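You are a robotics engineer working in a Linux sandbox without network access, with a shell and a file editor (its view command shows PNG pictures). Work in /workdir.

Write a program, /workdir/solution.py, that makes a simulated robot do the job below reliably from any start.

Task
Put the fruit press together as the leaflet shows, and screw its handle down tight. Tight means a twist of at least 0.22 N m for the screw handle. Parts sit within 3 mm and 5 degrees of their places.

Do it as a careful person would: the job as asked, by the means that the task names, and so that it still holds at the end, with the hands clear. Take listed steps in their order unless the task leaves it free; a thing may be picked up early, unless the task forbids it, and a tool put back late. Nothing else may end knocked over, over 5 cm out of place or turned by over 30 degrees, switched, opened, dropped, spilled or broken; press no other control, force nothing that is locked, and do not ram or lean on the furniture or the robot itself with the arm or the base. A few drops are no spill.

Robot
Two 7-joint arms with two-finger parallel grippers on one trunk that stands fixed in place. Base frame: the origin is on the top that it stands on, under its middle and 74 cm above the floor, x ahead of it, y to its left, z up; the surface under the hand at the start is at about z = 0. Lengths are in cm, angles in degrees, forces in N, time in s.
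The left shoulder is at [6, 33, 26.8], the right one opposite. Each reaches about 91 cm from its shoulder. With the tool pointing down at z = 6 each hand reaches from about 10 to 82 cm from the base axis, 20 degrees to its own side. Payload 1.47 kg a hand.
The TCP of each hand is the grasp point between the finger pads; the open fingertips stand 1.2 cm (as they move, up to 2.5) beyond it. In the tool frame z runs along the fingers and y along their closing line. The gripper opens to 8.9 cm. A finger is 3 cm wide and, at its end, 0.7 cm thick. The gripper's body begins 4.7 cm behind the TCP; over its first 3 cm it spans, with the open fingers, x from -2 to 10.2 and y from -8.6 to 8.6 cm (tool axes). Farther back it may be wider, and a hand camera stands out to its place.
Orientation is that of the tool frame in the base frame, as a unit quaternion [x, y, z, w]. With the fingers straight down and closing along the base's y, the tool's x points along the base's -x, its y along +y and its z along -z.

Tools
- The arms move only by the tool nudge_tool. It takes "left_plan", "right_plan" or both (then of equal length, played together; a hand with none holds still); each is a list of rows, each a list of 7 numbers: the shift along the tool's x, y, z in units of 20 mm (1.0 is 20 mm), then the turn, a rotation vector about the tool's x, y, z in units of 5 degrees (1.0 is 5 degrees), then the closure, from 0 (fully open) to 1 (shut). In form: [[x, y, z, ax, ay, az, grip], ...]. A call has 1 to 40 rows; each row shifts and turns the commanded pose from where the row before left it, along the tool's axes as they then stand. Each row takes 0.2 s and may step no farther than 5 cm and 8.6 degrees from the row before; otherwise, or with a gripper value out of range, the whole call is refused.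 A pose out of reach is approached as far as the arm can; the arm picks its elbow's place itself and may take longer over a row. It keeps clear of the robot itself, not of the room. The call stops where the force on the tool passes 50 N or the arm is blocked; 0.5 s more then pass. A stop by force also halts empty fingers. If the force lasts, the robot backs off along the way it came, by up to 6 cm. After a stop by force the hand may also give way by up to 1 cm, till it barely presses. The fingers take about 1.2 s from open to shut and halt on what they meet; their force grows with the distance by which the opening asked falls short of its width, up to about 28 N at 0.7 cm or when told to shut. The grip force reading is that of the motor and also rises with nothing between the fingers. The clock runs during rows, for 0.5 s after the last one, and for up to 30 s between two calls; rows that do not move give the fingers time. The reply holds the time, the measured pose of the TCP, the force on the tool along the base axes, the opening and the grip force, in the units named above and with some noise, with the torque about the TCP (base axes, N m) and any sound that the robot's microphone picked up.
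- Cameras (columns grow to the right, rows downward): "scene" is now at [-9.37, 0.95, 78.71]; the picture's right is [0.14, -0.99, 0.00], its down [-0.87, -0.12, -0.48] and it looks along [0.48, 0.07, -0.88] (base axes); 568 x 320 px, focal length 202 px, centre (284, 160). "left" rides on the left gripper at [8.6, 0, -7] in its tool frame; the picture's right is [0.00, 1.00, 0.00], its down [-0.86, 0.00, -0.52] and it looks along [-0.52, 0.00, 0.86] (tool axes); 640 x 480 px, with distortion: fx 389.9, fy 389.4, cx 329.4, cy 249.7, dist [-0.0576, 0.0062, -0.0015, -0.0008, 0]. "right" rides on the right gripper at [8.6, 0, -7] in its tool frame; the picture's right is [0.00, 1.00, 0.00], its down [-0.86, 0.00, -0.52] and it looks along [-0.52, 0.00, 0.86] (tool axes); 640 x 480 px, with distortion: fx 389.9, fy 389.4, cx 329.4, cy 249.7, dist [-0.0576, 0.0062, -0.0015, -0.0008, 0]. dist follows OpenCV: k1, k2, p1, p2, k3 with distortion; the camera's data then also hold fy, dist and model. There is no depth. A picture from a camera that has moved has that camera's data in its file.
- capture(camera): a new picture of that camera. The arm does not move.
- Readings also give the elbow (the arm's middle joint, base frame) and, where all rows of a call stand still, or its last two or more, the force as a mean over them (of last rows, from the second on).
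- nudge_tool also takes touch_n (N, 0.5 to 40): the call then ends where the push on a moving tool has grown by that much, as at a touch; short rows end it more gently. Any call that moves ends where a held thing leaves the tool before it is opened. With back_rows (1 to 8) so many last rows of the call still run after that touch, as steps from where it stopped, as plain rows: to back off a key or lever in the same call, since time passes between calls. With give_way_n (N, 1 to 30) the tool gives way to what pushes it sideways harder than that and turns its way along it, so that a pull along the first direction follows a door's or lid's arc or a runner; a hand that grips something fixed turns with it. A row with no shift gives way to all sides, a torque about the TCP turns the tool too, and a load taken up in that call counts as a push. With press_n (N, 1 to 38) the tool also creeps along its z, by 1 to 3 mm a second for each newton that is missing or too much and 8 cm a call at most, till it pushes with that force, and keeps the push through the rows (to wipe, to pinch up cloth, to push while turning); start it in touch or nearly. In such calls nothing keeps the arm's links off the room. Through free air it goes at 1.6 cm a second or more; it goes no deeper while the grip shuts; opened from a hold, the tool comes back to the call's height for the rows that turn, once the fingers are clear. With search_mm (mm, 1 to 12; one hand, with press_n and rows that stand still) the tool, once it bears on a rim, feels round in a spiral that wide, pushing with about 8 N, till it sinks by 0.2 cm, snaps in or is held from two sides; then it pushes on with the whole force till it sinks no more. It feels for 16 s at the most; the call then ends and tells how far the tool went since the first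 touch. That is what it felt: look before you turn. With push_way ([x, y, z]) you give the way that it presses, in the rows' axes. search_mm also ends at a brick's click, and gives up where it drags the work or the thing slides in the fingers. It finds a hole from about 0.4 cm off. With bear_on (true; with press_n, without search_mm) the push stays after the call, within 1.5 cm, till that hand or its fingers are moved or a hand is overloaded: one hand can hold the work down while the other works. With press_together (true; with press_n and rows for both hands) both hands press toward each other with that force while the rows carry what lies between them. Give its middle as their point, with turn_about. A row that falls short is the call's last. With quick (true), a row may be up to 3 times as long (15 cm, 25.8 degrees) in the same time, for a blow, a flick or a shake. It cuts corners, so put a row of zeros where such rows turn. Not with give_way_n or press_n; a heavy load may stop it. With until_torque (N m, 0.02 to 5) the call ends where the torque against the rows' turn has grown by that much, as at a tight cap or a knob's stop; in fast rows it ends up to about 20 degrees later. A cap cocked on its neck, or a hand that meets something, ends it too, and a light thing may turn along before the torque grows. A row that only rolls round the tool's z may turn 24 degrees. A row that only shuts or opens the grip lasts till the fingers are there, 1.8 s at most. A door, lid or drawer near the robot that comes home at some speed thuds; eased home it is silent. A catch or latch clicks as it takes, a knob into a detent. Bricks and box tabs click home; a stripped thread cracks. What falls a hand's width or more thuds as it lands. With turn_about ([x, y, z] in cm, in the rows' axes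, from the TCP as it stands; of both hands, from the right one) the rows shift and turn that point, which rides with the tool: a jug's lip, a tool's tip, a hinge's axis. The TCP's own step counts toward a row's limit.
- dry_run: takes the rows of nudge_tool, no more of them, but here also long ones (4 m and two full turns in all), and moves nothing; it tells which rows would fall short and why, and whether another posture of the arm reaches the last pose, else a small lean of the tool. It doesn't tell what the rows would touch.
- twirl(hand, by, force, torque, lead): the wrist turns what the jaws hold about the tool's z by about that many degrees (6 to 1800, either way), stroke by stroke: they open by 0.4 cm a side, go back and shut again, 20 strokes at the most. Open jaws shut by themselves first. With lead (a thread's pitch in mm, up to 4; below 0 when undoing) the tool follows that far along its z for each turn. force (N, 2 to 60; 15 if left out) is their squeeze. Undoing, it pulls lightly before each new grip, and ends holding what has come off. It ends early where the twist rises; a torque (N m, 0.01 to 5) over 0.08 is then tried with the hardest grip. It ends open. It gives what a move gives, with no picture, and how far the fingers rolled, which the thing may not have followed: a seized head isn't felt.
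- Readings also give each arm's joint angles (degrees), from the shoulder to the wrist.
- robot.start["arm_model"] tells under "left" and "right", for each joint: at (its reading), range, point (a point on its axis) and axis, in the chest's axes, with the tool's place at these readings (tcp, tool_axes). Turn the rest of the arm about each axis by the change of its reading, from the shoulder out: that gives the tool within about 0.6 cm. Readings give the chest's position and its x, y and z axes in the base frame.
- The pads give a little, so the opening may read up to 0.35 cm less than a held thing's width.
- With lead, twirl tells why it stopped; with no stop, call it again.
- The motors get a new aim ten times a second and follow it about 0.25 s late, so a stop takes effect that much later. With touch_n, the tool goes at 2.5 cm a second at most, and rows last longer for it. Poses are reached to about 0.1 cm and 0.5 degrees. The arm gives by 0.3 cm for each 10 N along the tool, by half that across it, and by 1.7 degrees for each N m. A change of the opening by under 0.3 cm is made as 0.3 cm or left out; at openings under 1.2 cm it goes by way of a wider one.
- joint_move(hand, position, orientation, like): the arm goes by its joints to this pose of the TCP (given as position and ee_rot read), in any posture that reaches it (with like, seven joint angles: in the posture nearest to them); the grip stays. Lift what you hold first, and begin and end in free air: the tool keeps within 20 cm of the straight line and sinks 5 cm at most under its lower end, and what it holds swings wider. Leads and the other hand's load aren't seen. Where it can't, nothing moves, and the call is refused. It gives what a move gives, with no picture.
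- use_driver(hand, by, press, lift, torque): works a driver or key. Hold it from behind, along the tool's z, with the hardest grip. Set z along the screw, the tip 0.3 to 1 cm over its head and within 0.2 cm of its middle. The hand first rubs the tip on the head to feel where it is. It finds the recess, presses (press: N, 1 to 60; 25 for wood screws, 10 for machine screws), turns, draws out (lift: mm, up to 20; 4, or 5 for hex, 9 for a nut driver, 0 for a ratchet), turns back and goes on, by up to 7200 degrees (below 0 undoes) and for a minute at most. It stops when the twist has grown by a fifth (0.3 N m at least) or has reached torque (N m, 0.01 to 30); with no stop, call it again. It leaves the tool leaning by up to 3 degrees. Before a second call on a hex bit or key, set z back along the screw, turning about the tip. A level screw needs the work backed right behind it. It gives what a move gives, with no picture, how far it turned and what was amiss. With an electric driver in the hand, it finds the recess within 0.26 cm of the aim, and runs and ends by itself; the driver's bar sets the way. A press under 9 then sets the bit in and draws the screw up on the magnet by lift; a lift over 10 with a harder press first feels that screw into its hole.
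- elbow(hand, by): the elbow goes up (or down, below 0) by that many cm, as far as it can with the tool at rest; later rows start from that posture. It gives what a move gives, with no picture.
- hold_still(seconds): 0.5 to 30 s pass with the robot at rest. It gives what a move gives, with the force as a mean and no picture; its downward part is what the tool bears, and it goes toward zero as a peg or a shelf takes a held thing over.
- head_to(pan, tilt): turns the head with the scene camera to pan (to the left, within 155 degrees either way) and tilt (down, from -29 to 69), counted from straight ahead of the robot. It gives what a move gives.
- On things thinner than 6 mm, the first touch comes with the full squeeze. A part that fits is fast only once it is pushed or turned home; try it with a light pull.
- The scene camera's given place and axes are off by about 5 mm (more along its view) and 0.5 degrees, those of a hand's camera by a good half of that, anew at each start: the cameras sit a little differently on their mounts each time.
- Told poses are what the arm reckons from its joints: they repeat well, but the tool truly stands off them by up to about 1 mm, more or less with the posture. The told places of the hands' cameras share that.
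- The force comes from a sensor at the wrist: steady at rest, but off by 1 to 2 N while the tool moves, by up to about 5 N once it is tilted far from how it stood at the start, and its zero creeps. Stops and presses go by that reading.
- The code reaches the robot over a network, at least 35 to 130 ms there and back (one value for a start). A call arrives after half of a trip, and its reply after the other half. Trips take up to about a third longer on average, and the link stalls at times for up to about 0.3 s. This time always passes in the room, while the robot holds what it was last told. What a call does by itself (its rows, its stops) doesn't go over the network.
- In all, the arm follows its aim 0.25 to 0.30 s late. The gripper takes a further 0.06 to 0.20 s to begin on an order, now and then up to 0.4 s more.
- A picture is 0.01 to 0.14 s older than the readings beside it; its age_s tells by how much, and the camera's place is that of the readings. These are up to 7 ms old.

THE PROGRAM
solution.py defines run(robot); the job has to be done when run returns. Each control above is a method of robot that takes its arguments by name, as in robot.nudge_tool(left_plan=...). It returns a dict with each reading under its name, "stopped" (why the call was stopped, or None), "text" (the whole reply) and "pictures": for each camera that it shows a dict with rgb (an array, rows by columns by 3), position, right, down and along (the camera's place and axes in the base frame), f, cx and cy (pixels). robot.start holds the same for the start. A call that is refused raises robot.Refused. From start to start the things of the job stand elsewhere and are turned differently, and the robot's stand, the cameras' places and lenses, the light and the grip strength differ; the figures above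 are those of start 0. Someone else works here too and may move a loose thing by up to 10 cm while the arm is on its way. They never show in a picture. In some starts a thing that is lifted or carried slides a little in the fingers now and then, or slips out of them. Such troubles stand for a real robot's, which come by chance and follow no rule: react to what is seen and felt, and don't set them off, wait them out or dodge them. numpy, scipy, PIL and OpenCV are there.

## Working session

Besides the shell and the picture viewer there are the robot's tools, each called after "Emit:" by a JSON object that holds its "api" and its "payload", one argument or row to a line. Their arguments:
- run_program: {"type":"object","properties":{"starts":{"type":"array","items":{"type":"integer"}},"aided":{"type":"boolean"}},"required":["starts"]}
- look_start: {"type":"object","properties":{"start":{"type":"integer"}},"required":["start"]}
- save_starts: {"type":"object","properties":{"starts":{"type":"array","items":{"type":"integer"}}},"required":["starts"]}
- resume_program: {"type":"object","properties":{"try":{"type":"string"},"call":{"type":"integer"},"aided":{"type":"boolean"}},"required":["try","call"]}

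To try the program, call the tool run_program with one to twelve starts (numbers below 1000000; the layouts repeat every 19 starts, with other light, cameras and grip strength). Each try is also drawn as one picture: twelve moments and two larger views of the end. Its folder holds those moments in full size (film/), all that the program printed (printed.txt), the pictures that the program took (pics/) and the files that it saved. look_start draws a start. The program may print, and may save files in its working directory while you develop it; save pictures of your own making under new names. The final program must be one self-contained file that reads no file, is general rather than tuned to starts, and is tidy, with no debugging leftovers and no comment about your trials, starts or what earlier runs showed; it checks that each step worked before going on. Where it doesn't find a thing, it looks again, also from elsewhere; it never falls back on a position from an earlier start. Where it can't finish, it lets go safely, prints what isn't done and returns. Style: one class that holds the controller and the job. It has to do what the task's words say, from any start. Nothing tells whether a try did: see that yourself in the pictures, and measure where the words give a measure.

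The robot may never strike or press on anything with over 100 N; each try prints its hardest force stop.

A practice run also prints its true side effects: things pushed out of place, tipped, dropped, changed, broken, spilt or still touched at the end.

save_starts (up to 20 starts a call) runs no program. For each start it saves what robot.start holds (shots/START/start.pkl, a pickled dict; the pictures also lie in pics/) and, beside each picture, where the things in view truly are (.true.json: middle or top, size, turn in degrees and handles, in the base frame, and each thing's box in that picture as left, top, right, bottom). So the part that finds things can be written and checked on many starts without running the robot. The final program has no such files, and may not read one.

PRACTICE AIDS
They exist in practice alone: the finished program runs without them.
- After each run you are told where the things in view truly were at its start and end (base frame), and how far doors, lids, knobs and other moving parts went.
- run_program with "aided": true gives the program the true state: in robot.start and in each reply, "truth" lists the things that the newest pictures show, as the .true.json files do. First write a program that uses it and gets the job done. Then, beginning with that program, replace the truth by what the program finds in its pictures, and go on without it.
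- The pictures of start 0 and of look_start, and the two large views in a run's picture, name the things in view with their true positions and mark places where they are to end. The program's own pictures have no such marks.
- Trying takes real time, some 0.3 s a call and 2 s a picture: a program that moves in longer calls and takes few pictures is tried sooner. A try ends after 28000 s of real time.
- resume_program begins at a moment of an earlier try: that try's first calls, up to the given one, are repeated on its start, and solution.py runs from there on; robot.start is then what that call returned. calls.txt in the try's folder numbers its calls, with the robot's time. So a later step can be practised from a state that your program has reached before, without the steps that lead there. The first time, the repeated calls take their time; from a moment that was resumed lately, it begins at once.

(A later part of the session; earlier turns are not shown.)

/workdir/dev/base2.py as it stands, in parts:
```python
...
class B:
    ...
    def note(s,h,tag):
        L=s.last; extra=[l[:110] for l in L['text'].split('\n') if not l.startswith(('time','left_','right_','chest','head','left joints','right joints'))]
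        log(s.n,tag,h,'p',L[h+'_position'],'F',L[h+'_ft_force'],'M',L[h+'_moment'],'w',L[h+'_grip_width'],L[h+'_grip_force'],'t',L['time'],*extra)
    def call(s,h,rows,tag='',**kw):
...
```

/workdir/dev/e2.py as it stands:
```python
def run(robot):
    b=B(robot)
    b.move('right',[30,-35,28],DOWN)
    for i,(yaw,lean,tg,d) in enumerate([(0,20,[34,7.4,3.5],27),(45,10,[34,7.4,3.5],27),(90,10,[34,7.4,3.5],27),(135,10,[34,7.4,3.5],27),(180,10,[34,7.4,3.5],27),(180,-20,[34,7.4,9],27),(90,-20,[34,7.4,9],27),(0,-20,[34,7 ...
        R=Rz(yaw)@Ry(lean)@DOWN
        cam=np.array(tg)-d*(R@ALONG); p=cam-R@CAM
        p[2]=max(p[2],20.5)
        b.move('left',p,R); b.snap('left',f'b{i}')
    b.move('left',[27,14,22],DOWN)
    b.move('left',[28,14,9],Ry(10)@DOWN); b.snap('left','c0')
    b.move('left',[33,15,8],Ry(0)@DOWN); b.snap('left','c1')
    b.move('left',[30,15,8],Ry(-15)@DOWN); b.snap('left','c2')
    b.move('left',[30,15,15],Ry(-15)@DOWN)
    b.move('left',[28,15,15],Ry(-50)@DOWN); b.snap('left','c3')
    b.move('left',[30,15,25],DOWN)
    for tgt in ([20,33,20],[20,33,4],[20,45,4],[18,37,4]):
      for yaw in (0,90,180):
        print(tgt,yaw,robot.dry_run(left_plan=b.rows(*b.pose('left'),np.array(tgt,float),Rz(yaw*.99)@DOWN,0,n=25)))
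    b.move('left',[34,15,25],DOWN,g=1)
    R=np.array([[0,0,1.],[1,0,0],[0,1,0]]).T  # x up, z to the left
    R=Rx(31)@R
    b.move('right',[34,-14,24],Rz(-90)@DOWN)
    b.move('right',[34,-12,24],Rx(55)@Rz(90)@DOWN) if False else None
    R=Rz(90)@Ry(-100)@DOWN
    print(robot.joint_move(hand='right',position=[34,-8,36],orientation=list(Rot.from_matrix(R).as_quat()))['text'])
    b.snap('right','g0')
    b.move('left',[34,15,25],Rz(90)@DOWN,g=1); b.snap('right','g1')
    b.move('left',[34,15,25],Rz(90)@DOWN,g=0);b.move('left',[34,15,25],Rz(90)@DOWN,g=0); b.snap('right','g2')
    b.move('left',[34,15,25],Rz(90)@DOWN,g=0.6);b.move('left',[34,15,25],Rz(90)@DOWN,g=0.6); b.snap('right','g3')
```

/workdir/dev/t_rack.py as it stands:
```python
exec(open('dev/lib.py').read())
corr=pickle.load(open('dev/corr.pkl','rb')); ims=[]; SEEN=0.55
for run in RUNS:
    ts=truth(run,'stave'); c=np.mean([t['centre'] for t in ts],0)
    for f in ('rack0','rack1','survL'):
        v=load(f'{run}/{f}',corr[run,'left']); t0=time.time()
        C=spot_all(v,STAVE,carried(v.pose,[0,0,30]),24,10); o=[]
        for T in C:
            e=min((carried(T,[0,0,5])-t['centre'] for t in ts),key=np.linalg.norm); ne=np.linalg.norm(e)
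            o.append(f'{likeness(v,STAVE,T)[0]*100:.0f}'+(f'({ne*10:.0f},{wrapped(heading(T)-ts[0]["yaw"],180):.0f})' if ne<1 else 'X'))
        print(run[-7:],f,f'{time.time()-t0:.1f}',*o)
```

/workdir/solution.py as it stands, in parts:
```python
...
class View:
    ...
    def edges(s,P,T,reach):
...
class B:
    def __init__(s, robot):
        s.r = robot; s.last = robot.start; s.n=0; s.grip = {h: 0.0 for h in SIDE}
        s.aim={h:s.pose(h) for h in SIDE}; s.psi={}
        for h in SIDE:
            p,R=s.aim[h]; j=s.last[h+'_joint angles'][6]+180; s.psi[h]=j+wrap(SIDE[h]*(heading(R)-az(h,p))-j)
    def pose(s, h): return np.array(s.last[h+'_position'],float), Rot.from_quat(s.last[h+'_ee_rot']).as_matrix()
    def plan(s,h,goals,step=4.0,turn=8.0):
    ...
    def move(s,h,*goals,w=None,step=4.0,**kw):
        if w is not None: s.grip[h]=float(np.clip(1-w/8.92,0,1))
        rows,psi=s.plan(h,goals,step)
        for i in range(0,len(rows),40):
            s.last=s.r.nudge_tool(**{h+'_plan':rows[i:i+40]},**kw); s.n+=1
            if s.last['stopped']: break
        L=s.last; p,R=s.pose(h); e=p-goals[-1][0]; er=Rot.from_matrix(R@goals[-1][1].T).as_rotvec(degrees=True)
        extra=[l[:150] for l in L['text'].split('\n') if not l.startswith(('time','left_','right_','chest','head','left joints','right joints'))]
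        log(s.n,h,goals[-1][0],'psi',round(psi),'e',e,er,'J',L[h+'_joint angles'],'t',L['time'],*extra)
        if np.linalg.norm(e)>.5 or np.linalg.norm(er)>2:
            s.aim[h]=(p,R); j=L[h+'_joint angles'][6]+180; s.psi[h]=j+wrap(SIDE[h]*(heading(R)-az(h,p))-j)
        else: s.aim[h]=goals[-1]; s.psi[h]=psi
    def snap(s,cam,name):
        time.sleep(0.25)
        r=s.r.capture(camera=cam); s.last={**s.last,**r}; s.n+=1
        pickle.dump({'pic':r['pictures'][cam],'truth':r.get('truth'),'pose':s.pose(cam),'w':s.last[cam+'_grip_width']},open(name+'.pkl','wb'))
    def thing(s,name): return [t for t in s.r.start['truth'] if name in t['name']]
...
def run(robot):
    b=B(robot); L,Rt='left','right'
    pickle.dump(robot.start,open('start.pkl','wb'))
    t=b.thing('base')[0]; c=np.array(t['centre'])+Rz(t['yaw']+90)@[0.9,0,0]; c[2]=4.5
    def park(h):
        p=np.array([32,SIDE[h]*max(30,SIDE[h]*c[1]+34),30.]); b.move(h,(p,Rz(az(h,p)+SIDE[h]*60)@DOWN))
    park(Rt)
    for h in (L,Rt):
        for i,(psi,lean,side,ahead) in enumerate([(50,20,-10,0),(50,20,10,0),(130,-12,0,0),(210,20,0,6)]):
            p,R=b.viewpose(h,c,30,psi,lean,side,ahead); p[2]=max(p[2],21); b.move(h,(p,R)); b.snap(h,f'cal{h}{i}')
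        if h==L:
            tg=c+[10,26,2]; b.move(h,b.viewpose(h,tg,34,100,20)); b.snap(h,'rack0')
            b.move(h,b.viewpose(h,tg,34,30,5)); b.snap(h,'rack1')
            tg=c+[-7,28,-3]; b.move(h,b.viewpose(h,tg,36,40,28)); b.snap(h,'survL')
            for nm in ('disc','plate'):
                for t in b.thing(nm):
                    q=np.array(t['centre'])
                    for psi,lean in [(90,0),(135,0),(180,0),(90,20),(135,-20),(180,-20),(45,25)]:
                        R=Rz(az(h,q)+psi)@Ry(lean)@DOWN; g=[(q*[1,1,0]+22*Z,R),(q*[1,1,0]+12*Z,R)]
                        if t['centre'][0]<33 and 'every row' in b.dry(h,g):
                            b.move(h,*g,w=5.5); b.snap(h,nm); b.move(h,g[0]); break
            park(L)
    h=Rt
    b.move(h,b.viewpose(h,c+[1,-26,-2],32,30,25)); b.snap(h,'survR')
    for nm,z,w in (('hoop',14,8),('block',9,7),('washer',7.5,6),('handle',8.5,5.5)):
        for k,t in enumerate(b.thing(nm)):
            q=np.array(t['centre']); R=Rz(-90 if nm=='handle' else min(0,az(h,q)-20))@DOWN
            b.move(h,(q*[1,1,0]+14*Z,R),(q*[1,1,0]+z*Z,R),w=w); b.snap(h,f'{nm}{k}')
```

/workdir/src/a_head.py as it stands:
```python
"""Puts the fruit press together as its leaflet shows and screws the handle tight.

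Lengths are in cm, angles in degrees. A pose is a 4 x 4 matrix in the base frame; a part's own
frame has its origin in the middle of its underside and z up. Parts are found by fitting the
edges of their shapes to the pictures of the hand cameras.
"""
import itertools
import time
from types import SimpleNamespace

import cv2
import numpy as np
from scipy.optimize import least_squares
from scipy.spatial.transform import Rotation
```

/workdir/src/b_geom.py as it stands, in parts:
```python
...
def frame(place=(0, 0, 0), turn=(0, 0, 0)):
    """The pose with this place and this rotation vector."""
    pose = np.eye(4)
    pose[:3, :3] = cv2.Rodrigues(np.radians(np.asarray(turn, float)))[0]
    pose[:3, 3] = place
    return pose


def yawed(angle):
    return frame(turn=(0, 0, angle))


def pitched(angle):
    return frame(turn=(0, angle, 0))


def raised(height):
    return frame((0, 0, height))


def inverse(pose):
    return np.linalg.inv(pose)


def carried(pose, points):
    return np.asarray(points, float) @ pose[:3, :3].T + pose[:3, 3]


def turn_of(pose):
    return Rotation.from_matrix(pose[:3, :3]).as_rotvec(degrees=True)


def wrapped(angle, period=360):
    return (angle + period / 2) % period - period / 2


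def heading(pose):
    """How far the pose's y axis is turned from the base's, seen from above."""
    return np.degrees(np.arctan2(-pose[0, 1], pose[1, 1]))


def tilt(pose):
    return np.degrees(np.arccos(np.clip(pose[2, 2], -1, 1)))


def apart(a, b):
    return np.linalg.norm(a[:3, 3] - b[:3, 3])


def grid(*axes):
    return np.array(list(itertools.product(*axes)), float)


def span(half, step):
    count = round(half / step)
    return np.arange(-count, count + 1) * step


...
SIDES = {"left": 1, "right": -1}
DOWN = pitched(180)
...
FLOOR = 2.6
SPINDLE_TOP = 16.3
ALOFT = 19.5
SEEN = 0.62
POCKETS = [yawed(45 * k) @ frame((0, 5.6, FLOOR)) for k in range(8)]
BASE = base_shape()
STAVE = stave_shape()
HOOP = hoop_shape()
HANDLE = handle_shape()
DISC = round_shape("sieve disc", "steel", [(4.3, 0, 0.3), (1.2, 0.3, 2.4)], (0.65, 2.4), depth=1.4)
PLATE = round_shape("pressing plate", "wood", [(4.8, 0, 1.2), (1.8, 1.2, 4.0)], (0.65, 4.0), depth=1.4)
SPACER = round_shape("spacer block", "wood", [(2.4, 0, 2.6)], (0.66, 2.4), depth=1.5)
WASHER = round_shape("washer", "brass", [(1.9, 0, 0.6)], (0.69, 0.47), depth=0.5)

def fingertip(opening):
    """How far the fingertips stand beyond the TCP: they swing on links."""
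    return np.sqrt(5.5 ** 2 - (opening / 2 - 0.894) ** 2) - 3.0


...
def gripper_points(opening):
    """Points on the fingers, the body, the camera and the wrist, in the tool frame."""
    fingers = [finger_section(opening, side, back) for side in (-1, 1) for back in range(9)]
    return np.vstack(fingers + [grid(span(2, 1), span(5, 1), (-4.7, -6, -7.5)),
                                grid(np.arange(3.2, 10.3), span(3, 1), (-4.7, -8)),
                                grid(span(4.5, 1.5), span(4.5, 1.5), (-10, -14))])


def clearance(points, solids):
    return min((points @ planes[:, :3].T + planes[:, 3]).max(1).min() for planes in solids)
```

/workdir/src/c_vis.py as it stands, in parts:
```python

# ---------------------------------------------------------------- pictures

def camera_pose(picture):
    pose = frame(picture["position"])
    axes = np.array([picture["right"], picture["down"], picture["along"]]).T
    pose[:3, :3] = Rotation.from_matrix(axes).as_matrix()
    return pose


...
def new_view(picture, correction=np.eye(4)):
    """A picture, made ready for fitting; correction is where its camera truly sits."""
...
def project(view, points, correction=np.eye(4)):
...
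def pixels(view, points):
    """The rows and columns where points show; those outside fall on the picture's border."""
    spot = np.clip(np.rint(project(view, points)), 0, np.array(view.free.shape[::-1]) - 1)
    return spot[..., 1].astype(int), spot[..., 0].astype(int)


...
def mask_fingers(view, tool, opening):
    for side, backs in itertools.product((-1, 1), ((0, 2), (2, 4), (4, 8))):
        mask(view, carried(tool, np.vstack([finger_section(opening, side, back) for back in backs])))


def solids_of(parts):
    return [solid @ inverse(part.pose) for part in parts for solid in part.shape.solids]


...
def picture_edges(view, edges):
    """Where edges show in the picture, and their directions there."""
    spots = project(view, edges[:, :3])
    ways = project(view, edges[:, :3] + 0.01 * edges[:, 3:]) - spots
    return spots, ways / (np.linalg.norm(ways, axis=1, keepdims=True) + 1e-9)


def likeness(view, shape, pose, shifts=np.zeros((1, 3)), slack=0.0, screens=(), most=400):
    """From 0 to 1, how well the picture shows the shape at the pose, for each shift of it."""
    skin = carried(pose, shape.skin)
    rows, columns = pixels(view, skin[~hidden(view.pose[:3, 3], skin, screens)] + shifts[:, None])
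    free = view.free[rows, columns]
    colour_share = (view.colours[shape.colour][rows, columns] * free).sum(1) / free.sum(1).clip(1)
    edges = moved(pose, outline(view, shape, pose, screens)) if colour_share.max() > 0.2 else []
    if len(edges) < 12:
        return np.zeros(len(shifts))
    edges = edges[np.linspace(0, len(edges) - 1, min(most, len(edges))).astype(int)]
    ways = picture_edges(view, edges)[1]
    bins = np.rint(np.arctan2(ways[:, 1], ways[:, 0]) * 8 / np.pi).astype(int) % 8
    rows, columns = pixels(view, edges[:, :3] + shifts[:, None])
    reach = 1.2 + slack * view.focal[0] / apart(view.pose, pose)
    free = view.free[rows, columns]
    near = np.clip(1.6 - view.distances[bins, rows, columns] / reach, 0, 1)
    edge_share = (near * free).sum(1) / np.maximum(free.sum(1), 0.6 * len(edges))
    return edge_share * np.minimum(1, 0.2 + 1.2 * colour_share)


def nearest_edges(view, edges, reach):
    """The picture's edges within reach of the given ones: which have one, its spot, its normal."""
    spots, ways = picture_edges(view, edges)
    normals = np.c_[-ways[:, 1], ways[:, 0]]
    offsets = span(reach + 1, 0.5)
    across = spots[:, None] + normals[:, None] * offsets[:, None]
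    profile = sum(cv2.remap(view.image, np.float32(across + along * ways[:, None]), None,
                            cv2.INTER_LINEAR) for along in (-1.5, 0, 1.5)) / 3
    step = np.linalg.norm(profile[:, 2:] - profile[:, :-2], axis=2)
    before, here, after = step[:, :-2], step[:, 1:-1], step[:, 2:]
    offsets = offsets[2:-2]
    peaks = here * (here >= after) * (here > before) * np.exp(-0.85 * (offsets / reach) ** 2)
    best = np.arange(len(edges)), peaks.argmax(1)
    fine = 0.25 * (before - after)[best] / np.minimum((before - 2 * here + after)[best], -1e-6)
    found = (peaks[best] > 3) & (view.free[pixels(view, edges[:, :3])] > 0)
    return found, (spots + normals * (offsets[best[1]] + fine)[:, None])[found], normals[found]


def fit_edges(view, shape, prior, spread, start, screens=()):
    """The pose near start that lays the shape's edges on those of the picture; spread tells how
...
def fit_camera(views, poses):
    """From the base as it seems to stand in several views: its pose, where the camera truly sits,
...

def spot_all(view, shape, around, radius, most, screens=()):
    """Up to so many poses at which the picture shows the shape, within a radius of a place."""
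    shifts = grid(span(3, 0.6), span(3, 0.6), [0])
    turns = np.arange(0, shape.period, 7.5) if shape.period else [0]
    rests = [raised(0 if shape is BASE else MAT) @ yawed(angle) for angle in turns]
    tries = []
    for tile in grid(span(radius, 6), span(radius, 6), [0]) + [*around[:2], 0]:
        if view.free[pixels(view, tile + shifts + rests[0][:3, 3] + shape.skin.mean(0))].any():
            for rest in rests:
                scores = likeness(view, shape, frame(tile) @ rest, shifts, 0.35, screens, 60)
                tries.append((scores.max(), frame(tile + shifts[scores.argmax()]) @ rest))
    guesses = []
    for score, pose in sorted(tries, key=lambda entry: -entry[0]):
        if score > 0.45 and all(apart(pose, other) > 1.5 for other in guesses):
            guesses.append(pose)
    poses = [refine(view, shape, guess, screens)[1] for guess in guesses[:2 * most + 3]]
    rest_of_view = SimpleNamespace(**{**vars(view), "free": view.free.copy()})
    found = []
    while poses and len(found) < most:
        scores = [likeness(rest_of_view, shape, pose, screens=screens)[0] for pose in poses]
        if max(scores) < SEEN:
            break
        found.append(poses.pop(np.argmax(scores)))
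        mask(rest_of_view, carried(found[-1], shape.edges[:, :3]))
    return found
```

View /tmp/m.png

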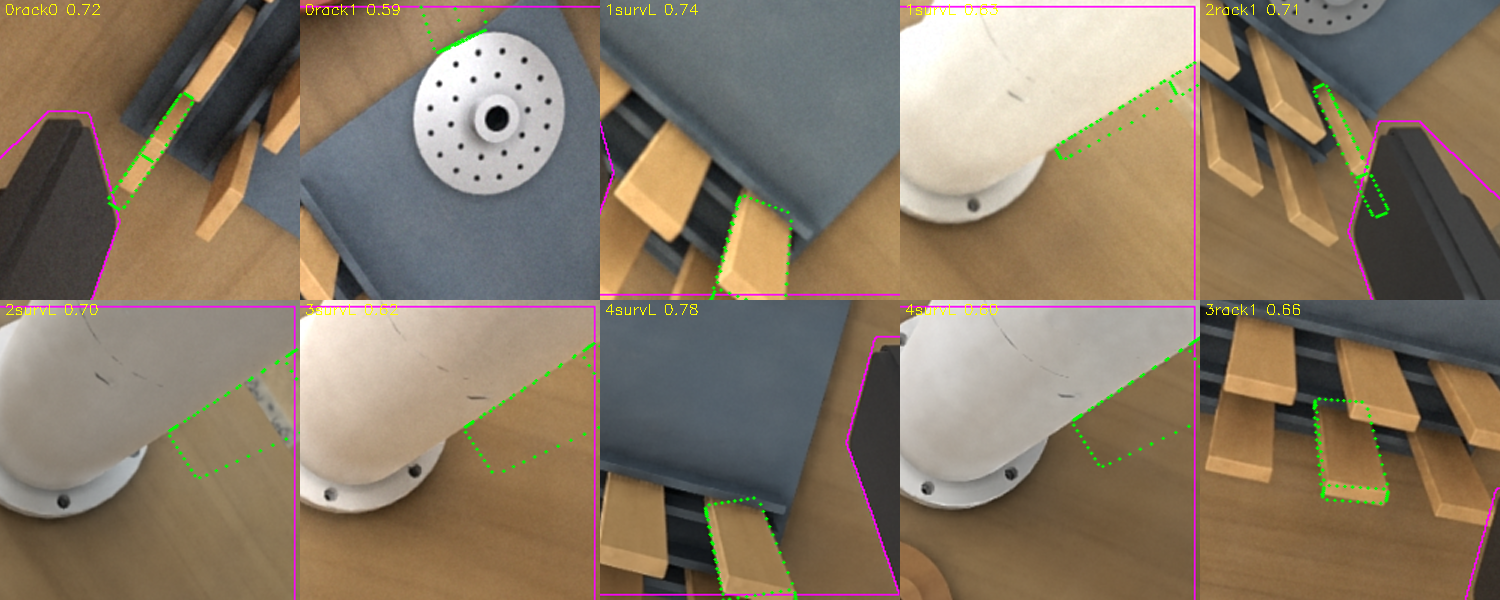

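```bash
cd /workdir && python3 - <<'EOF'
s=open('src/c_vis.py').read()
s=s.replace('''    """Where edges show in the picture, and their directions there."""
    spots = project(view, edges[:, :3])
    ways = project(view, edges[:, :3] + 0.01 * edges[:, 3:]) - spots
    return spots, ways / (np.linalg.norm(ways, axis=1, keepdims=True) + 1e-9)''','''    """Where edges show in the picture, their directions there, and how long they look."""
    spots = project(view, edges[:, :3])
    ways = project(view, edges[:, :3] + 0.01 * edges[:, 3:]) - spots
    lengths = np.linalg.norm(ways, axis=1) + 1e-9
    return spots, ways / lengths[:, None], lengths''')
s=s.replace("    ways = picture_edges(view, edges)[1]\n","    _, ways, lengths = picture_edges(view, edges)\n")
s=s.replace('''    free = view.free[rows, columns]
    near = np''','''    weights = view.free[rows, columns] * lengths
    near = np''')
s=s.replace("(near * free).sum(1) / np.maximum(free.sum(1), 0.6 * len(edges))","(near * weights).sum(1) / np.maximum(weights.sum(1), 0.6 * lengths.sum())")
s=s.replace("spots, ways = picture_edges(view, edges)","spots, ways, _ = picture_edges(view, edges)")
s=s.replace("    rest_of_view = Simple","    poses = [pose for pose in poses\n             if view.free[pixels(view, carried(pose, shape.edges[:, :3]))].mean() > 0.85]\n    rest_of_view = Simple")
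open('src/c_vis.py','w').write(s)
EOF
python3 dev/t_rack.py | awk '{printf "%s%s", $0, (NR%2?" || ":"\n")}'
cat > src/d_job.py <<'EOF'

# ---------------------------------------------------------------- the job

class FruitPressJob:
    """Controls the two arms and builds the press. A step that fails raises RuntimeError."""

    def __init__(self, robot):
        self.robot = robot
        self.reading = robot.start
        self.aim = {hand: self.tool(hand) for hand in SIDES}
        self.trust = {hand: 10 for hand in SIDES}
        self.closure = {hand: 0.0 for hand in SIDES}
        self.mount = {hand: inverse(self.tool(hand)) @ camera_pose(robot.start["pictures"][hand])
                      for hand in SIDES}
        self.correction = {hand: np.eye(4) for hand in SIDES}
        self.base = {}      # the base's pose, as each arm reckons it
        self.loose = []     # parts seen lying about: shape and pose
        self.fitted = []    # parts in the press: shape and pose on the base
        self.held = None    # the part in the fingers: shape and pose in the tool frame

    # ------------------------------------------------------------ moving

    def tool(self, hand):
        return frame(self.reading[f"{hand}_position"],
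                     Rotation.from_quat(self.reading[f"{hand}_ee_rot"]).as_rotvec(degrees=True))

    def opening(self, hand):
        return self.reading[f"{hand}_grip_width"]

    @staticmethod
    def bearing(hand, place):
        return np.degrees(np.arctan2(place[1] - 33 * SIDES[hand], place[0] - 6))

    def winding(self, hand, pose):
        """How far the wrist is wound at a pose: its range runs from about 0 to 360."""
        return SIDES[hand] * (heading(pose) - self.bearing(hand, pose[:3, 3])) % 360

    def rows(self, hand, goals, step, turn=8.0):
        """Rows along straight lines through the goals; turns keep within the wrist's range."""
        start, rows = self.aim[hand], []
        wrist = self.reading[f"{hand}_joint angles"][6] + 180
        wound = wrist + wrapped(self.winding(hand, start) - wrist)
        for goal in goals:
            swing = wrapped(heading(goal) - heading(start))
            wound += SIDES[hand] * (swing - wrapped(self.bearing(hand, goal[:3, 3])
                                                    - self.bearing(hand, start[:3, 3])))
            unwind = 360 * (int(wound < -15) - int(wound > 355))
            swing, wound = swing + SIDES[hand] * unwind, wound + unwind
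            shift = goal[:3, 3] - start[:3, 3]
            upright = frame(turn=turn_of(start))
            lean = turn_of(inverse(upright) @ yawed(-swing) @ goal)
            count = 1 + int(max(np.linalg.norm(shift) / step, (abs(swing) + np.linalg.norm(lean)) / turn))
            poses = [frame(start[:3, 3] + shift * t) @ yawed(swing * t) @ upright @ frame(turn=lean * t)
                     for t in np.linspace(0, 1, count + 1)]
            for change in (inverse(a) @ b for a, b in zip(poses, poses[1:])):
                rows.append(np.r_[change[:3, 3] / 2, turn_of(change) / 5, self.closure[hand]].tolist())
            start = goal
        return rows

    def play(self, hand, rows, **options):
        """Runs the rows; tells whether they ran to their end."""
        for first in range(0, len(rows), 40):
            self.reading = self.robot.nudge_tool(**{f"{hand}_plan": rows[first:first + 40]}, **options)
            if self.reading["stopped"]:
                break
        return not self.reading["stopped"]

    def take_up_aim(self, hand):
        self.aim[hand], self.trust[hand] = self.tool(hand), 1

    def move(self, hand, *goals, step=4.0, **options):
        """Moves through the goals; tells whether it got to the last. The arm stops a little off
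        its aim each time, so the aim is reckoned from the rows and only drawn toward the readings."""
        whole = self.play(hand, self.rows(hand, goals, step), **options)
        error = inverse(goals[-1]) @ self.tool(hand)
        arrived = whole and np.linalg.norm(error[:3, 3]) < 0.5 and np.linalg.norm(turn_of(error)) < 2
        if arrived:
            self.trust[hand] = min(self.trust[hand] + 1, 10)
            self.aim[hand] = goals[-1] @ frame(error[:3, 3] / self.trust[hand],
                                               turn_of(error) / self.trust[hand])
        else:
            self.take_up_aim(hand)
        self.check_hold(hand)
        return arrived

    def press(self, hand, force, rows=3, **options):
        self.play(hand, [[0] * 6 + [self.closure[hand]]] * rows, press_n=force, **options)
        self.take_up_aim(hand)
        self.check_hold(hand)

    def set_jaws(self, hand, opening):
        self.closure[hand] = float(np.clip(1 - opening / 8.92, 0, 1))
        self.play(hand, [[0] * 6 + [self.closure[hand]]])

    def check_hold(self, hand):
        if self.held and self.opening(hand) < self.held.shape.width - 0.5:
            raise RuntimeError(f"the {self.held.shape.name} slipped out of the fingers")

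    def aloft(self, pose):
        """The pose, raised till the hand and its load would pass over the press."""
        points = gripper_points(3)
        if self.held:
            points = np.vstack([points, carried(self.held.pose, self.held.shape.edges[:, :3])])
        return raised(max(0, ALOFT - carried(pose, points)[:, 2].min())) @ pose

    def route(self, hand, goal):
        start = self.aim[hand]
        if np.hypot(*(goal - start)[:2, 3]) < 1.5 and np.linalg.norm(turn_of(inverse(start) @ goal)) < 12:
            return [goal]
        return [self.aloft(start), self.aloft(goal), goal]

    def reachable(self, hand, goal, *further):
        rows = self.rows(hand, self.route(hand, goal) + list(further), 12, 40)
        return "every row is in reach" in self.robot.dry_run(**{f"{hand}_plan": rows})["text"]

    def travel(self, hand, goal):
        if not self.move(hand, *self.route(hand, goal)):
            raise RuntimeError(f"the {hand} arm was held up on its way")

    def park(self, hand):
        """Takes the hand out of the other one's way, on its own side."""
        side = SIDES[hand]
        y = side * max([34] + [side * base[1, 3] + 32 for base in self.base.values()])
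        self.closure[hand] = 0.0
        for wound in (60, 120, 180):
            goal = frame((32, y, 30)) @ yawed(self.bearing(hand, (32, y)) + side * wound) @ DOWN
            if self.reachable(hand, goal):
                return self.travel(hand, goal)
        raise RuntimeError(f"the {hand} arm can't get out of the way")

    # ------------------------------------------------------------ seeing

    def look(self, hand):
        time.sleep(0.25)
        picture = self.robot.capture(camera=hand)["pictures"][hand]
        view = new_view(picture, self.correction[hand])
        view.tool = camera_pose(picture) @ inverse(self.mount[hand])
        mask_fingers(view, view.tool, self.opening(hand))
        return view

    def look_at(self, hand, target, wound=45, lean=24, spot=(0, -3, 34)):
        """A view with the target at this spot of the camera's frame; None if out of reach."""
        self.closure[hand] = 0.0
        for more_wound, less_lean in itertools.product((0, 45, -35, 90, 135), (0, 25)):
            yaw = self.bearing(hand, target) + SIDES[hand] * (wound + more_wound)
            turned = yawed(yaw) @ pitched(lean - less_lean) @ DOWN
            goal = self.aloft(frame(target - carried(turned @ self.mount[hand], spot)) @ turned)
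            if self.reachable(hand, goal):
                self.travel(hand, goal)
                return self.look(hand)
        return None

    def press_parts(self, hand):
        return [SimpleNamespace(shape=BASE, pose=self.base[hand])] + [
            SimpleNamespace(shape=part.shape, pose=self.base[hand] @ part.pose) for part in self.fitted]

    def solids(self, hand, but=None):
        return solids_of(self.press_parts(hand) + [part for part in self.loose if part is not but])

    def red_patch(self):
        """Where the largest red thing stands in the head camera's picture, if there is one."""
        view = new_view(self.robot.capture(camera="scene")["pictures"]["scene"])
        places = grid(np.arange(10, 56), np.arange(-40, 41), [4])
        red = view.colours["red"][pixels(view, places)].reshape(46, 81)
        density = cv2.blur(np.float32(red), (13, 13), borderType=cv2.BORDER_CONSTANT)
        return [places[density.argmax()]] if density.max() > 0.3 else []

    def find_base(self, hand):
        for target in [*self.red_patch(), *grid((30, 45), (5, -20, 30), [4])]:
            view = self.look_at(hand, target)
            for pose in spot_all(view, BASE, target, 18, 1) if view else []:
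                return pose
        raise RuntimeError("the base of the press wasn't found")

    def calibrate(self, hand, guess):
        """Finds where the hand's camera truly sits, and the base, from several views of the base."""
        stations = [(50, 20, (10, 0, 30)), (50, 20, (-10, 0, 30)), (130, -10, (0, 0, 28)),
                    (210, 20, (0, -6, 30)), (130, 25, (0, -3, 26)), (20, 0, (0, -3, 28))]
        guess = frame((*guess[:2, 3], 0)) @ yawed(heading(guess))
        views, poses = [], []
        for station in stations:
            view = self.look_at(hand, carried(guess, (0, 0, 4.5)), *station)
            if view is None:
                continue
            score, pose = home_in(view, BASE, guess, grid(span(1.8, 0.2), span(1.8, 0.2), span(0.8, 0.8)),
                                  [yawed(angle) for angle in (-3, 0, 3)], [1, 1, 1, 1, 1, 5])
            if score > SEEN:
                views.append(view)
                poses.append(pose)
            for chosen in itertools.combinations(range(len(views)), 4):
                base, correction, misfit = fit_camera([views[i] for i in chosen],
                                                      [poses[i] for i in chosen])
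                if misfit < 0.6:
                    self.base[hand], self.correction[hand] = base, correction
                    return
        raise RuntimeError(f"the {hand} camera's views of the base don't agree")

    def note_parts(self, hand, view, shape, around, radius=24):
        """Adds the parts of this shape that the view shows to those that are known."""
        screens = solids_of(self.press_parts(hand))
        for pose in spot_all(view, shape, around, radius, COUNTS[shape.name], screens):
            in_press = np.hypot(*(pose - self.base[hand])[:2, 3]) < 8
            if not in_press and all(apart(pose, part.pose) > 3 for part in self.known(shape)):
                self.loose.append(SimpleNamespace(shape=shape, pose=pose))

    def known(self, shape):
        return [part for part in self.loose if part.shape is shape]

    def search(self, hand, shapes, near=(), views=1):
        """Looks over the table till a part of each shape is known, in so many views at least."""
        middle = self.base[hand][:3, 3]
        offsets = np.array([(-5, 27), (8, 27), (0, 42), (-12, 15), (12, 10), (-10, 45), (14, 42),
                            (0, 0), (0, -20)]) * (1, SIDES[hand])
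        for target in [*near, *(middle + (x, y, 3) for x, y in offsets)]:
            view = self.look_at(hand, target)
            if view is None:
                continue
            views -= 1
            for shape in shapes:
                if shape is STAVE or len(self.known(shape)) < COUNTS[shape.name]:
                    self.note_parts(hand, view, shape, target)
            if views <= 0 and all(self.known(shape) for shape in shapes):
                return

    # ------------------------------------------------------------ taking a part

    def grasps(self, shape):
        """The tool's poses in the part's frame, each with its lean."""
        if shape is HOOP:
            sites = [yawed(45 * k) @ frame((0, 5.87, 0)) @ yawed(flip) for k in range(8) for flip in (0, 180)]
        else:
            sites = [yawed(angle) for angle in range(0, 360, shape.period or 15)]
        for site, lean in itertools.product(sites, (0, -15, -28, 15) if shape in (DISC, PLATE) else [0]):
            tips = shape.height - shape.depth + 0.8 * abs(np.sin(np.radians(lean)))
            yield site @ raised(tips) @ pitched(lean) @ raised(fingertip(shape.width)) @ DOWN, lean

    def plan_grasp(self, hand, part, failed):
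        """The best grasp in reach: clear of other things, upright, and unlike those that failed."""
        points = gripper_points(part.shape.width + 2)
        ground = carried(part.pose, part.shape.edges[:, :3])[:, 2].min() - 0.35
        solids = self.solids(hand, part)
        options = []
        for grasp, lean in self.grasps(part.shape):
            pose = part.pose @ grasp
            wound = self.winding(hand, pose)
            room = min(clearance(carried(pose, points), solids), 1.5)
            dip = max(0, ground + 0.35 - carried(pose, points)[:, 2].min())
            cost = abs(wound - 70) / 60 + abs(lean) / 3 - 2 * room + 40 * (room < 0.3) + 30 * dip
            cost += sum(np.linalg.norm(turn_of(inverse(pose) @ other)) < 40 for other in failed) * 4
            if wound < 335:
                options.append((cost, grasp, pose))
        for _, grasp, pose in sorted(options, key=lambda option: option[0])[:70]:
            if self.reachable(hand, raised(part.shape.depth + HOVER) @ pose, pose):
                return grasp
        raise RuntimeError(f"the {part.shape.name} is out of reach")

    def approach(self, hand, shape, failed):
        """Brings the open hand over a part that a fresh picture shows there; gives part and grasp."""
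        near = []
        for _ in range(8):
            if not self.known(shape):
                self.search(hand, [shape], near)
            if not self.known(shape):
                break
            part = self.known(shape)[0]
            grasp = self.plan_grasp(hand, part, failed)
            self.closure[hand] = 1 - (shape.width + 2) / 8.92
            self.travel(hand, raised(shape.depth + HOVER) @ part.pose @ grasp)
            view = self.look(hand)
            score, pose = refine(view, shape, frame(part.pose[:3, 3]) @ yawed(heading(part.pose)),
                                 self.solids(hand, part))
            if score < SEEN:
                self.loose = [other for other in self.loose if other is not part]
                near = [part.pose[:3, 3]]
                continue
            change = inverse(part.pose) @ pose
            part.pose = pose
            if np.linalg.norm(change[:3, 3]) < 1.2 and tilt(change) < 6:
                return part, grasp
        raise RuntimeError(f"the {shape.name} wasn't found")

    def pick(self, hand, shape, failed):
        part, grasp = self.approach(hand, shape, failed)
        pose = part.pose @ grasp
        self.move(hand, pose @ raised(-shape.depth - 0.8))
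        self.move(hand, pose, step=0.4, touch_n=8)
        if apart(self.tool(hand), pose) < 0.3:
            self.set_jaws(hand, 0)
        if abs(self.opening(hand) - shape.width) > 0.4:
            failed.append(pose)
            raise RuntimeError(f"the fingers missed the {shape.name}")
        self.loose = [other for other in self.loose if other is not part]
        self.held = SimpleNamespace(shape=shape, pose=inverse(grasp))
        self.move(hand, raised(2.5) @ pose, step=1.0)

    # ------------------------------------------------------------ fitting a part

    def see_load(self, hand, view):
        """Measures how the part sits in the fingers, and the base's pose, in one picture."""
        shape = self.held.shape
        screens = solids_of(self.press_parts(hand))
        guess = view.tool @ self.held.pose
        into_part = inverse(frame(turn=turn_of(self.held.pose)))
        shifts = carried(into_part, grid(span(0.8, 0.2), [0], np.arange(-0.4, 1.3, 0.2)))
        sags = span(12, 4) if shape is HOOP else [0]
        turns = [inverse(self.held.pose) @ raised(1.5) @ frame(turn=(sag, swing, 0)) @ raised(-1.5)
                 @ self.held.pose for sag in sags for swing in span(12, 3)]
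        spread = {"stave": [0.3, 0.1, 0.3, 0.5, 3, 0.7]}.get(shape.name, [0.5, 0.5, 0.5, 5, 5, 3])
        score, pose = home_in(view, shape, guess, shifts, turns, spread, screens)
        if score > SEEN - 0.1:
            self.held.pose = inverse(view.tool) @ pose
        screens = solids_of(self.press_parts(hand)[1:] + [SimpleNamespace(shape=shape, pose=pose)])
        base = fit_edges(view, BASE, self.base[hand], [0.1, 0.1, 0.02, 0.03, 0.03, 0.3],
                         self.base[hand], screens)
        return base if likeness(view, BASE, base, screens=screens)[0] > SEEN else self.base[hand]

    def plan_seat(self, hand, seats, entry, wish):
        """The seat in reach that suits the wrist best, and how far above it the hand must stop."""
        shape = self.held.shape
        points = gripper_points(shape.width + 0.8)
        solids = solids_of(self.press_parts(hand))
        options = []
        for seat, angle in itertools.product(seats, range(0, 360, shape.period or 15)):
            pose = self.base[hand] @ seat @ yawed(angle) @ inverse(self.held.pose)
            gap = entry
            while gap > 0 and clearance(carried(raised(max(gap - 0.3, 0)) @ pose, points), solids) > 0.2:
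                gap = max(gap - 0.3, 0)
            wound = self.winding(hand, pose)
            if wound < 335:
                options.append((abs(wound - wish) / 60 + 3 * gap, seat, seat @ yawed(angle), pose, gap))
        for _, seat, turned, pose, gap in sorted(options, key=lambda option: option[0]):
            if self.reachable(hand, raised(entry + 1) @ pose, raised(gap) @ pose):
                return seat, turned, gap
        raise RuntimeError(f"the place of the {shape.name} is out of reach")

    def insert(self, hand, seats, mouth, wish=90):
        """Lowers the held part onto one of the seats, through a mouth at this height."""
        shape = self.held.shape
        entry = mouth - seats[0][2, 3]
        seat, turned, gap = self.plan_seat(hand, seats, entry, wish)

        def over(base, height):
            return raised(height) @ base @ turned @ inverse(self.held.pose)

        def height():
            return (self.tool(hand) @ self.held.pose)[2, 3] - seat[2, 3]

        for _ in range(4):
            self.travel(hand, over(self.base[hand], entry + 1.2))
            base = self.see_load(hand, self.look(hand))
            self.move(hand, over(base, entry + 0.5), step=1.0)
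            self.move(hand, over(base, gap or -0.2), step=0.3, touch_n=4)
            if height() > gap + 0.25:
                self.press(hand, 8)
            if height() > gap + 0.25:
                self.press(hand, 10, search_mm=3)
            if height() < gap + 0.25:
                return seat, turned
            self.move(hand, raised(entry + 1.2 - height()) @ self.aim[hand], step=1.0)
        raise RuntimeError(f"the {shape.name} won't go into its place")

    def let_go(self, hand, rise=4.0):
        width = self.held.shape.width if self.held else self.opening(hand)
        self.held = None
        self.set_jaws(hand, width + 0.8)
        self.move(hand, raised(rise) @ self.aim[hand], step=1.5)

    def is_seated(self, hand, shape, seat):
        """Whether a picture shows the part in its place; None if it doesn't show the part."""
        view = self.look(hand)
        place = self.base[hand] @ seat
        score, pose = home_in(view, shape, place, grid(span(0.2, 0.2), span(0.2, 0.2), np.arange(0, 2, 0.3)),
                              [np.eye(4)], [0.3, 0.3, 0.5, 3, 3, 3], solids_of(self.press_parts(hand)))
        return apart(pose, place) < 0.3 and tilt(pose) < 4 if score > SEEN - 0.1 else None

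    def fit(self, hand, shape, seats, mouth, wish=90):
        """Takes a part and puts it on one of the seats, which it gives back."""
        failed = []
        for _ in range(5):
            try:
                self.pick(hand, shape, failed)
                seat, turned = self.insert(hand, seats, mouth, wish)
                self.let_go(hand)
                self.is_seated(hand, shape, turned)
                self.fitted.append(SimpleNamespace(shape=shape, pose=turned))
                return seat
            except RuntimeError as error:
                trouble = error
                print(f"{error}; trying again")
                self.let_go(hand)
        raise trouble

    # ------------------------------------------------------------ the handle

    def roll(self, hand, angle, **options):
        """Turns the tool about its own axis, clockwise from above."""
        count = int(np.ceil(abs(angle) / 10))
        whole = self.play(hand, [[0, 0, 0, 0, 0, angle / count / 5, self.closure[hand]]] * count, **options)
        self.take_up_aim(hand)
        return whole

    def grip_handle(self, hand):
        """Sees how the handle stands on the spindle and grips its hub, with the wrist unwound."""
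        handle = self.fitted[-1]
        guess = self.base[hand] @ handle.pose
        grasp = next(self.grasps(HANDLE))[0]
        guess = min((guess @ yawed(flip) for flip in (0, 180)),
                    key=lambda pose: abs(self.winding(hand, pose @ grasp) - 70))
        self.closure[hand] = 1 - 5.2 / 8.92
        self.move(hand, raised(3) @ self.aim[hand], raised(3) @ guess @ grasp)
        self.move(hand, guess @ grasp, step=1.0)
        self.set_jaws(hand, 0)

    def screw_down(self, hand):
        handle = self.fitted[-1]
        for _ in range(30):
            self.grip_handle(hand)
            grasp = inverse(self.base[hand] @ handle.pose) @ self.tool(hand)
            free = self.roll(hand, 180, press_n=3, until_torque=0.25)
            now = inverse(self.base[hand]) @ self.tool(hand) @ inverse(grasp)
            handle.pose = raised(now[2, 3]) @ yawed(heading(now))
            if not free:
                break
            self.set_jaws(hand, 5.2)
        for _ in range(14):
            self.roll(hand, 3)
            if abs(self.reading[f"{hand}_moment"][2]) > 0.33:
                break
        self.let_go(hand)

    # ------------------------------------------------------------ the whole job

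    def prepare(self):
        for hand in SIDES:
            self.park(hand)
        self.calibrate("right", self.find_base("right"))
        self.search("right", [HOOP, SPACER, WASHER, HANDLE])
        self.park("right")
        self.calibrate("left", self.base["right"])
        self.search("left", [DISC, PLATE, STAVE], views=2)

    def build(self):
        self.prepare()
        self.fit("left", DISC, [raised(FLOOR)], SPINDLE_TOP)
        pockets = list(POCKETS)
        while pockets:
            filled = self.fit("left", STAVE, pockets, 4.8)
            pockets = [pocket for pocket in pockets if pocket is not filled]
        self.park("left")
        self.fit("right", HOOP, [raised(11.3)], SPINDLE_TOP)
        self.park("right")
        self.fit("left", PLATE, [raised(5.0)], SPINDLE_TOP)
        self.park("left")
        self.fit("right", SPACER, [raised(9.0)], SPINDLE_TOP)
        self.fit("right", SPACER, [raised(11.6)], SPINDLE_TOP)
        self.fit("right", WASHER, [raised(14.2)], SPINDLE_TOP)
        self.fit("right", HANDLE, [raised(15.8)], SPINDLE_TOP)
        self.screw_down("right")
        self.park("right")

    def run(self):
        try:
            self.build()
            print("The press is put together and its handle is tight.")
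        except RuntimeError as error:
            print(f"Not done: {error}.")


def run(robot):
    FruitPressJob(robot).run()
EOF
python3 - <<'EOF'
s=open('/workdir/src/b_geom.py').read()
s=s.replace("SEEN = 0.62\n","SEEN = 0.62\nHOVER = 3.5\n").replace("\n\ndef fingertip","COUNTS = {\"sieve disc\": 1, \"stave\": 8, \"hoop\": 1, \"pressing plate\": 1, \"spacer block\": 2,\n          \"washer\": 1, \"handle\": 1}\n\n\ndef fingertip")
open('/workdir/src/b_geom.py','w').write(s)
EOF
cat > dev/logger.py <<'EOF'


# ======== DEV LOGGING (not in the final program)
import pickle, traceback, functools
np.set_printoptions(precision=2, suppress=True, linewidth=250)
_LOG=open('log.txt','w'); _J=[None]; _N=[0]
def log(*a): print(f'[{_N[0]} {_J[0].reading.get("time",0):.0f}]',*a,file=_LOG,flush=True)
def desc(T): return f'{T[:3,3]} h{heading(T):.1f} t{tilt(T):.1f}'
class _Robot:
    def __init__(s,r): s.r=r; s.start=r.start; s.truth=None; s.dry=0
    def __getattr__(s,n):
        f=getattr(s.r,n)
        def g(**k):
            o=f(**k); _N[0]+=1
            if o.get('truth'): s.truth=o['truth']
            if n=='capture': s.pic=o['pictures'][k['camera']]
            elif n=='dry_run':
                if 'every row' not in o['text']: log('   dry',o['text'][:200].replace('\n',' '))
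            else:
                h='left' if 'left_plan' in k or k.get('hand')=='left' else 'right'
                ex=[l[:170] for l in o['text'].split('\n') if l and not l.startswith(('time','left_','right_','chest','head','left joints','right joints'))]
                log('   ',h[0],len(k.get(h+'_plan',[])),{a:b for a,b in k.items() if 'plan' not in a} or '',o[h+'_position'],'F',o[h+'_ft_force'],'Mz',o[h+'_moment'][2],'w',o[h+'_grip_width'],'J',[round(j) for j in o[h+'_joint angles']],*ex[:1])
            return o
        return g
def _wrap(name,fn):
    f=getattr(FruitPressJob,name)
    def g(self,*a,**k):
        o=f(self,*a,**k); fn(self,o,*a,**k); return o
    setattr(FruitPressJob,name,g)
def _look(j,v,hand):
    pickle.dump({'pic':j.robot.pic,'truth':j.robot.truth,'tool':v.tool,'w':j.opening(hand),'corr':j.correction[hand],'base':j.base.get(hand),
       'held':j.held and (j.held.shape.name,j.held.pose),'loose':[(p.shape.name,p.pose) for p in j.loose],'fitted':[(p.shape.name,p.pose) for p in j.fitted]},open(f'v{_N[0]:04d}.pkl','wb'))
_wrap('look',_look)
_wrap('calibrate',lambda j,o,h,g: log('CAL',h,desc(j.base[h]),j.correction[h][:3,3],turn_of(j.correction[h])))
_wrap('search',lambda j,o,*a,**k: log('SEARCH',*[f'{p.shape.name[:5]} {desc(p.pose)};' for p in j.loose]))
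_wrap('plan_grasp',lambda j,o,h,p,f: log('GRASP',p.shape.name,desc(p.pose),'wound',round(j.winding(h,p.pose@o)),'lean',round(180-tilt(o))))
_wrap('plan_seat',lambda j,o,h,*a: log('SEAT',j.held.shape.name,desc(o[1]),'gap',round(o[2],2)))
_wrap('is_seated',lambda j,o,h,s,seat: log('SEATED',s.name,o))
_wrap('see_load',lambda j,o,h,v: log('LOAD',j.held.shape.name,'base moved',(inverse(j.base[h])@o)[:3,3],turn_of(inverse(j.base[h])@o)))
_home_in=home_in
def home_in(view,shape,guess,*a,**k):
    s,T=_home_in(view,shape,guess,*a,**k); who=traceback.extract_stack()[-2].name
    if who!='refine': d=inverse(guess)@T; log('  fit',who,shape.name,f'{s:.2f}',d[:3,3],turn_of(d))
    return s,T
_refine=refine
def refine(view,shape,guess,*a,**k):
    s,T=_refine(view,shape,guess,*a,**k); who=traceback.extract_stack()[-2].name
    if who!='spot_all': d=inverse(guess)@T; log('  fit',who,shape.name,f'{s:.2f}',d[:3,3],turn_of(d))
    return s,T
_print=print
def print(*a,**k):
    _print(*a,**k)
    if not k: log('PRINT',*a)
def run(robot):
    _J[0]=j=FruitPressJob(_Robot(robot))
    j.run()
EOF
cat > build.sh <<'EOF'
#!/bin/bash
# ./build.sh dev  -> solution.py with logging;  ./build.sh -> final
cd /workdir; cat src/a_head.py src/b_geom.py src/c_vis.py src/d_job.py > solution.py
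[ "$1" = dev ] && cat dev/logger.py >> solution.py
[ -n "$2" ] && cat $2 >> solution.py
python3 -c "import solution" && rm -f log.txt && wc -l solution.py
EOF
chmod +x build.sh; ./build.sh dev
```

```text
_start5 rack0 2.3 93(1,0) 93(1,-0) 89(0,2) 89(0,0) 86(1,-1) 85(1,-1) 65X || _start5 rack1 2.2 82(0,-1) 80(0,-1) 79(1,-1) 79(1,-1) 77(1,-1) 76(2,-1) 75(1,-1) 71(1,-1)
_start5 survL 1.9 86(0,-0) 83(0,-0) 79(1,-0) 72(0,-0) 82(0,-0) 69(1,1) 66(0,-1) || _start0 rack0 2.0 79(0,-0) 78(0,-0) 78(1,-0) 73(0,0) 71(0,0) 69(1,0) 56(9,1)
_start0 rack1 2.2 77(1,-1) 75(1,0) 71(0,-1) 68(0,-1) 71(0,-2) 69(1,1) 71(1,1) || _start0 survL 2.0 86(1,0) 75(1,1) 73(1,2)
_start7 rack0 2.7 93(0,-0) 89(0,-1) 80(0,-0) 81(1,-0) 88(0,0) 85(1,-0) 84(1,0) 75(1,-0) || _start7 rack1 3.3 82(1,0) 77(1,-2) 77(1,-1) 75(1,-1) 73(2,-1) 73(1,-2) 72(1,-1)
_start7 survL 2.8 71(2,-1) 56X || _start9 rack0 2.4 92(1,-0) 92(1,-0) 89(1,0) 81(2,0) 89(1,-0) 87(1,-1) 85(1,-1) 83(1,-2)
_start9 rack1 2.6 88(2,-0) 80(3,-0) 75(3,-1) 77(3,-2) 71(2,0) 67(3,-4) 70(2,2) 80(2,-0) || _start9 survL 2.2 86(1,-1)
start11 rack0 2.5 90(0,-0) 84(0,-1) 77(1,-1) 81(0,-0) 74(0,-1) 70(0,0) 57X || start11 rack1 3.0 85(1,1) 71(1,0) 76(1,0) 74(0,-2) 71(1,-2) 73(1,-1) 48X
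start11 survL 2.1 85(1,-1) 85(1,1) 72(1,-1) || start18 rack0 2.5 83(1,-0) 79(1,-0) 73(1,-1) 71(1,0) 71(1,0) 69(1,0) 70(2,-0) 63X
start18 rack1 2.6 85(1,1) 81(1,0) 74(0,-1) 74(0,-1) 73(0,-2) 72(1,-1) 69(0,1) 65(0,0) || start18 survL 1.9 79(1,-1) 75(1,0) 64(1,-2)
1009 solution.py
```

```bash
cd /workdir && sed -i 's/HOOP, \[raised(11.3)\], SPINDLE_TOP/HOOP, [raised(11.3)], 12.8/' src/d_job.py && ./build.sh dev
```

```text
1009 solution.py
```

Emit:
{"api": "run_program", "payload": {
  "starts": [0],
  "aided": true
}}

```text
start 0: the program ran to its end; ended at 702 s after 451 calls; force stops 0; side effects: none; picture: runs/011_start0/film.png
truly, at the start (base frame, cm): fruit press base middle [33.1, 7.4, 8.2], turned -91.0 degrees; basket stave middle [40.2, 44.7, 5.8], turned -86.0 degrees; basket stave middle [40.7, 38.2, 5.8], turned -86.0 degrees; basket stave middle [41.1, 31.6, 5.8], turned -86.0 degrees; basket stave middle [41.6, 25.0, 5.8], turned -86.0 degrees; basket stave middle [45.2, 45.1, 5.8], turned -86.0 degrees; basket stave middle [45.7, 38.5, 5.8], turned -86.0 degrees; basket stave middle [46.1, 31.9, 5.8], turned -86.0 degrees; basket stave middle [46.6, 25.3, 5.8], turned -86.0 degrees; basket hoop middle [39.4, -14.0, 1.7], turned -90.0 degrees; sieve disc middle [22.0, 28.4, 1.8], turned -102.0 degrees; pressing plate middle [19.9, 46.6, 2.6], turned -76.0 degrees; spacer block middle [43.1, -28.0, 2.1], turned -90.0 degrees; spacer block middle [36.0, -26.1, 2.1], turned -105.0 degrees; thrust washer middle [26.1, -27.5, 1.9], turned -90.0 degrees; screw handle middle [26.1, -14.0, 2.0], turned -90.0 degrees
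truly, at the end (base frame, cm): fruit press base middle [33.1, 7.4, 8.2], turned -91.0 degrees; basket stave middle [33.9, 1.8, 7.6], turned 179.0 degrees; basket stave middle [28.4, 7.5, 7.6], turned -92.0 degrees; basket stave middle [37.9, 3.3, 7.6], turned -136.0 degrees; basket stave middle [30.1, 11.4, 7.6], turned -136.0 degrees; basket stave middle [38.1, 11.2, 7.6], turned -47.0 degrees; basket stave middle [29.9, 3.5, 7.6], turned 134.0 degrees; basket stave middle [34.1, 13.0, 7.6], turned 179.0 degrees; basket stave middle [39.6, 7.2, 7.6], turned -91.0 degrees; basket hoop middle [34.0, 7.4, 12.1], turned -92.0 degrees; pressing plate middle [34.1, 7.3, 7.0], turned -157.0 degrees; spacer block middle [34.1, 7.4, 12.9], turned -61.0 degrees; spacer block middle [34.1, 7.4, 10.3], turned -91.0 degrees; screw handle middle [34.0, 7.3, 16.0], turned -25.0 degrees; stave rack middle [35.9, 34.5, 1.3], turned -86.0 degrees; hoop board middle [34.6, -19.5, 0.8], turned -90.0 degrees
The press is put together and its handle is tight.
```

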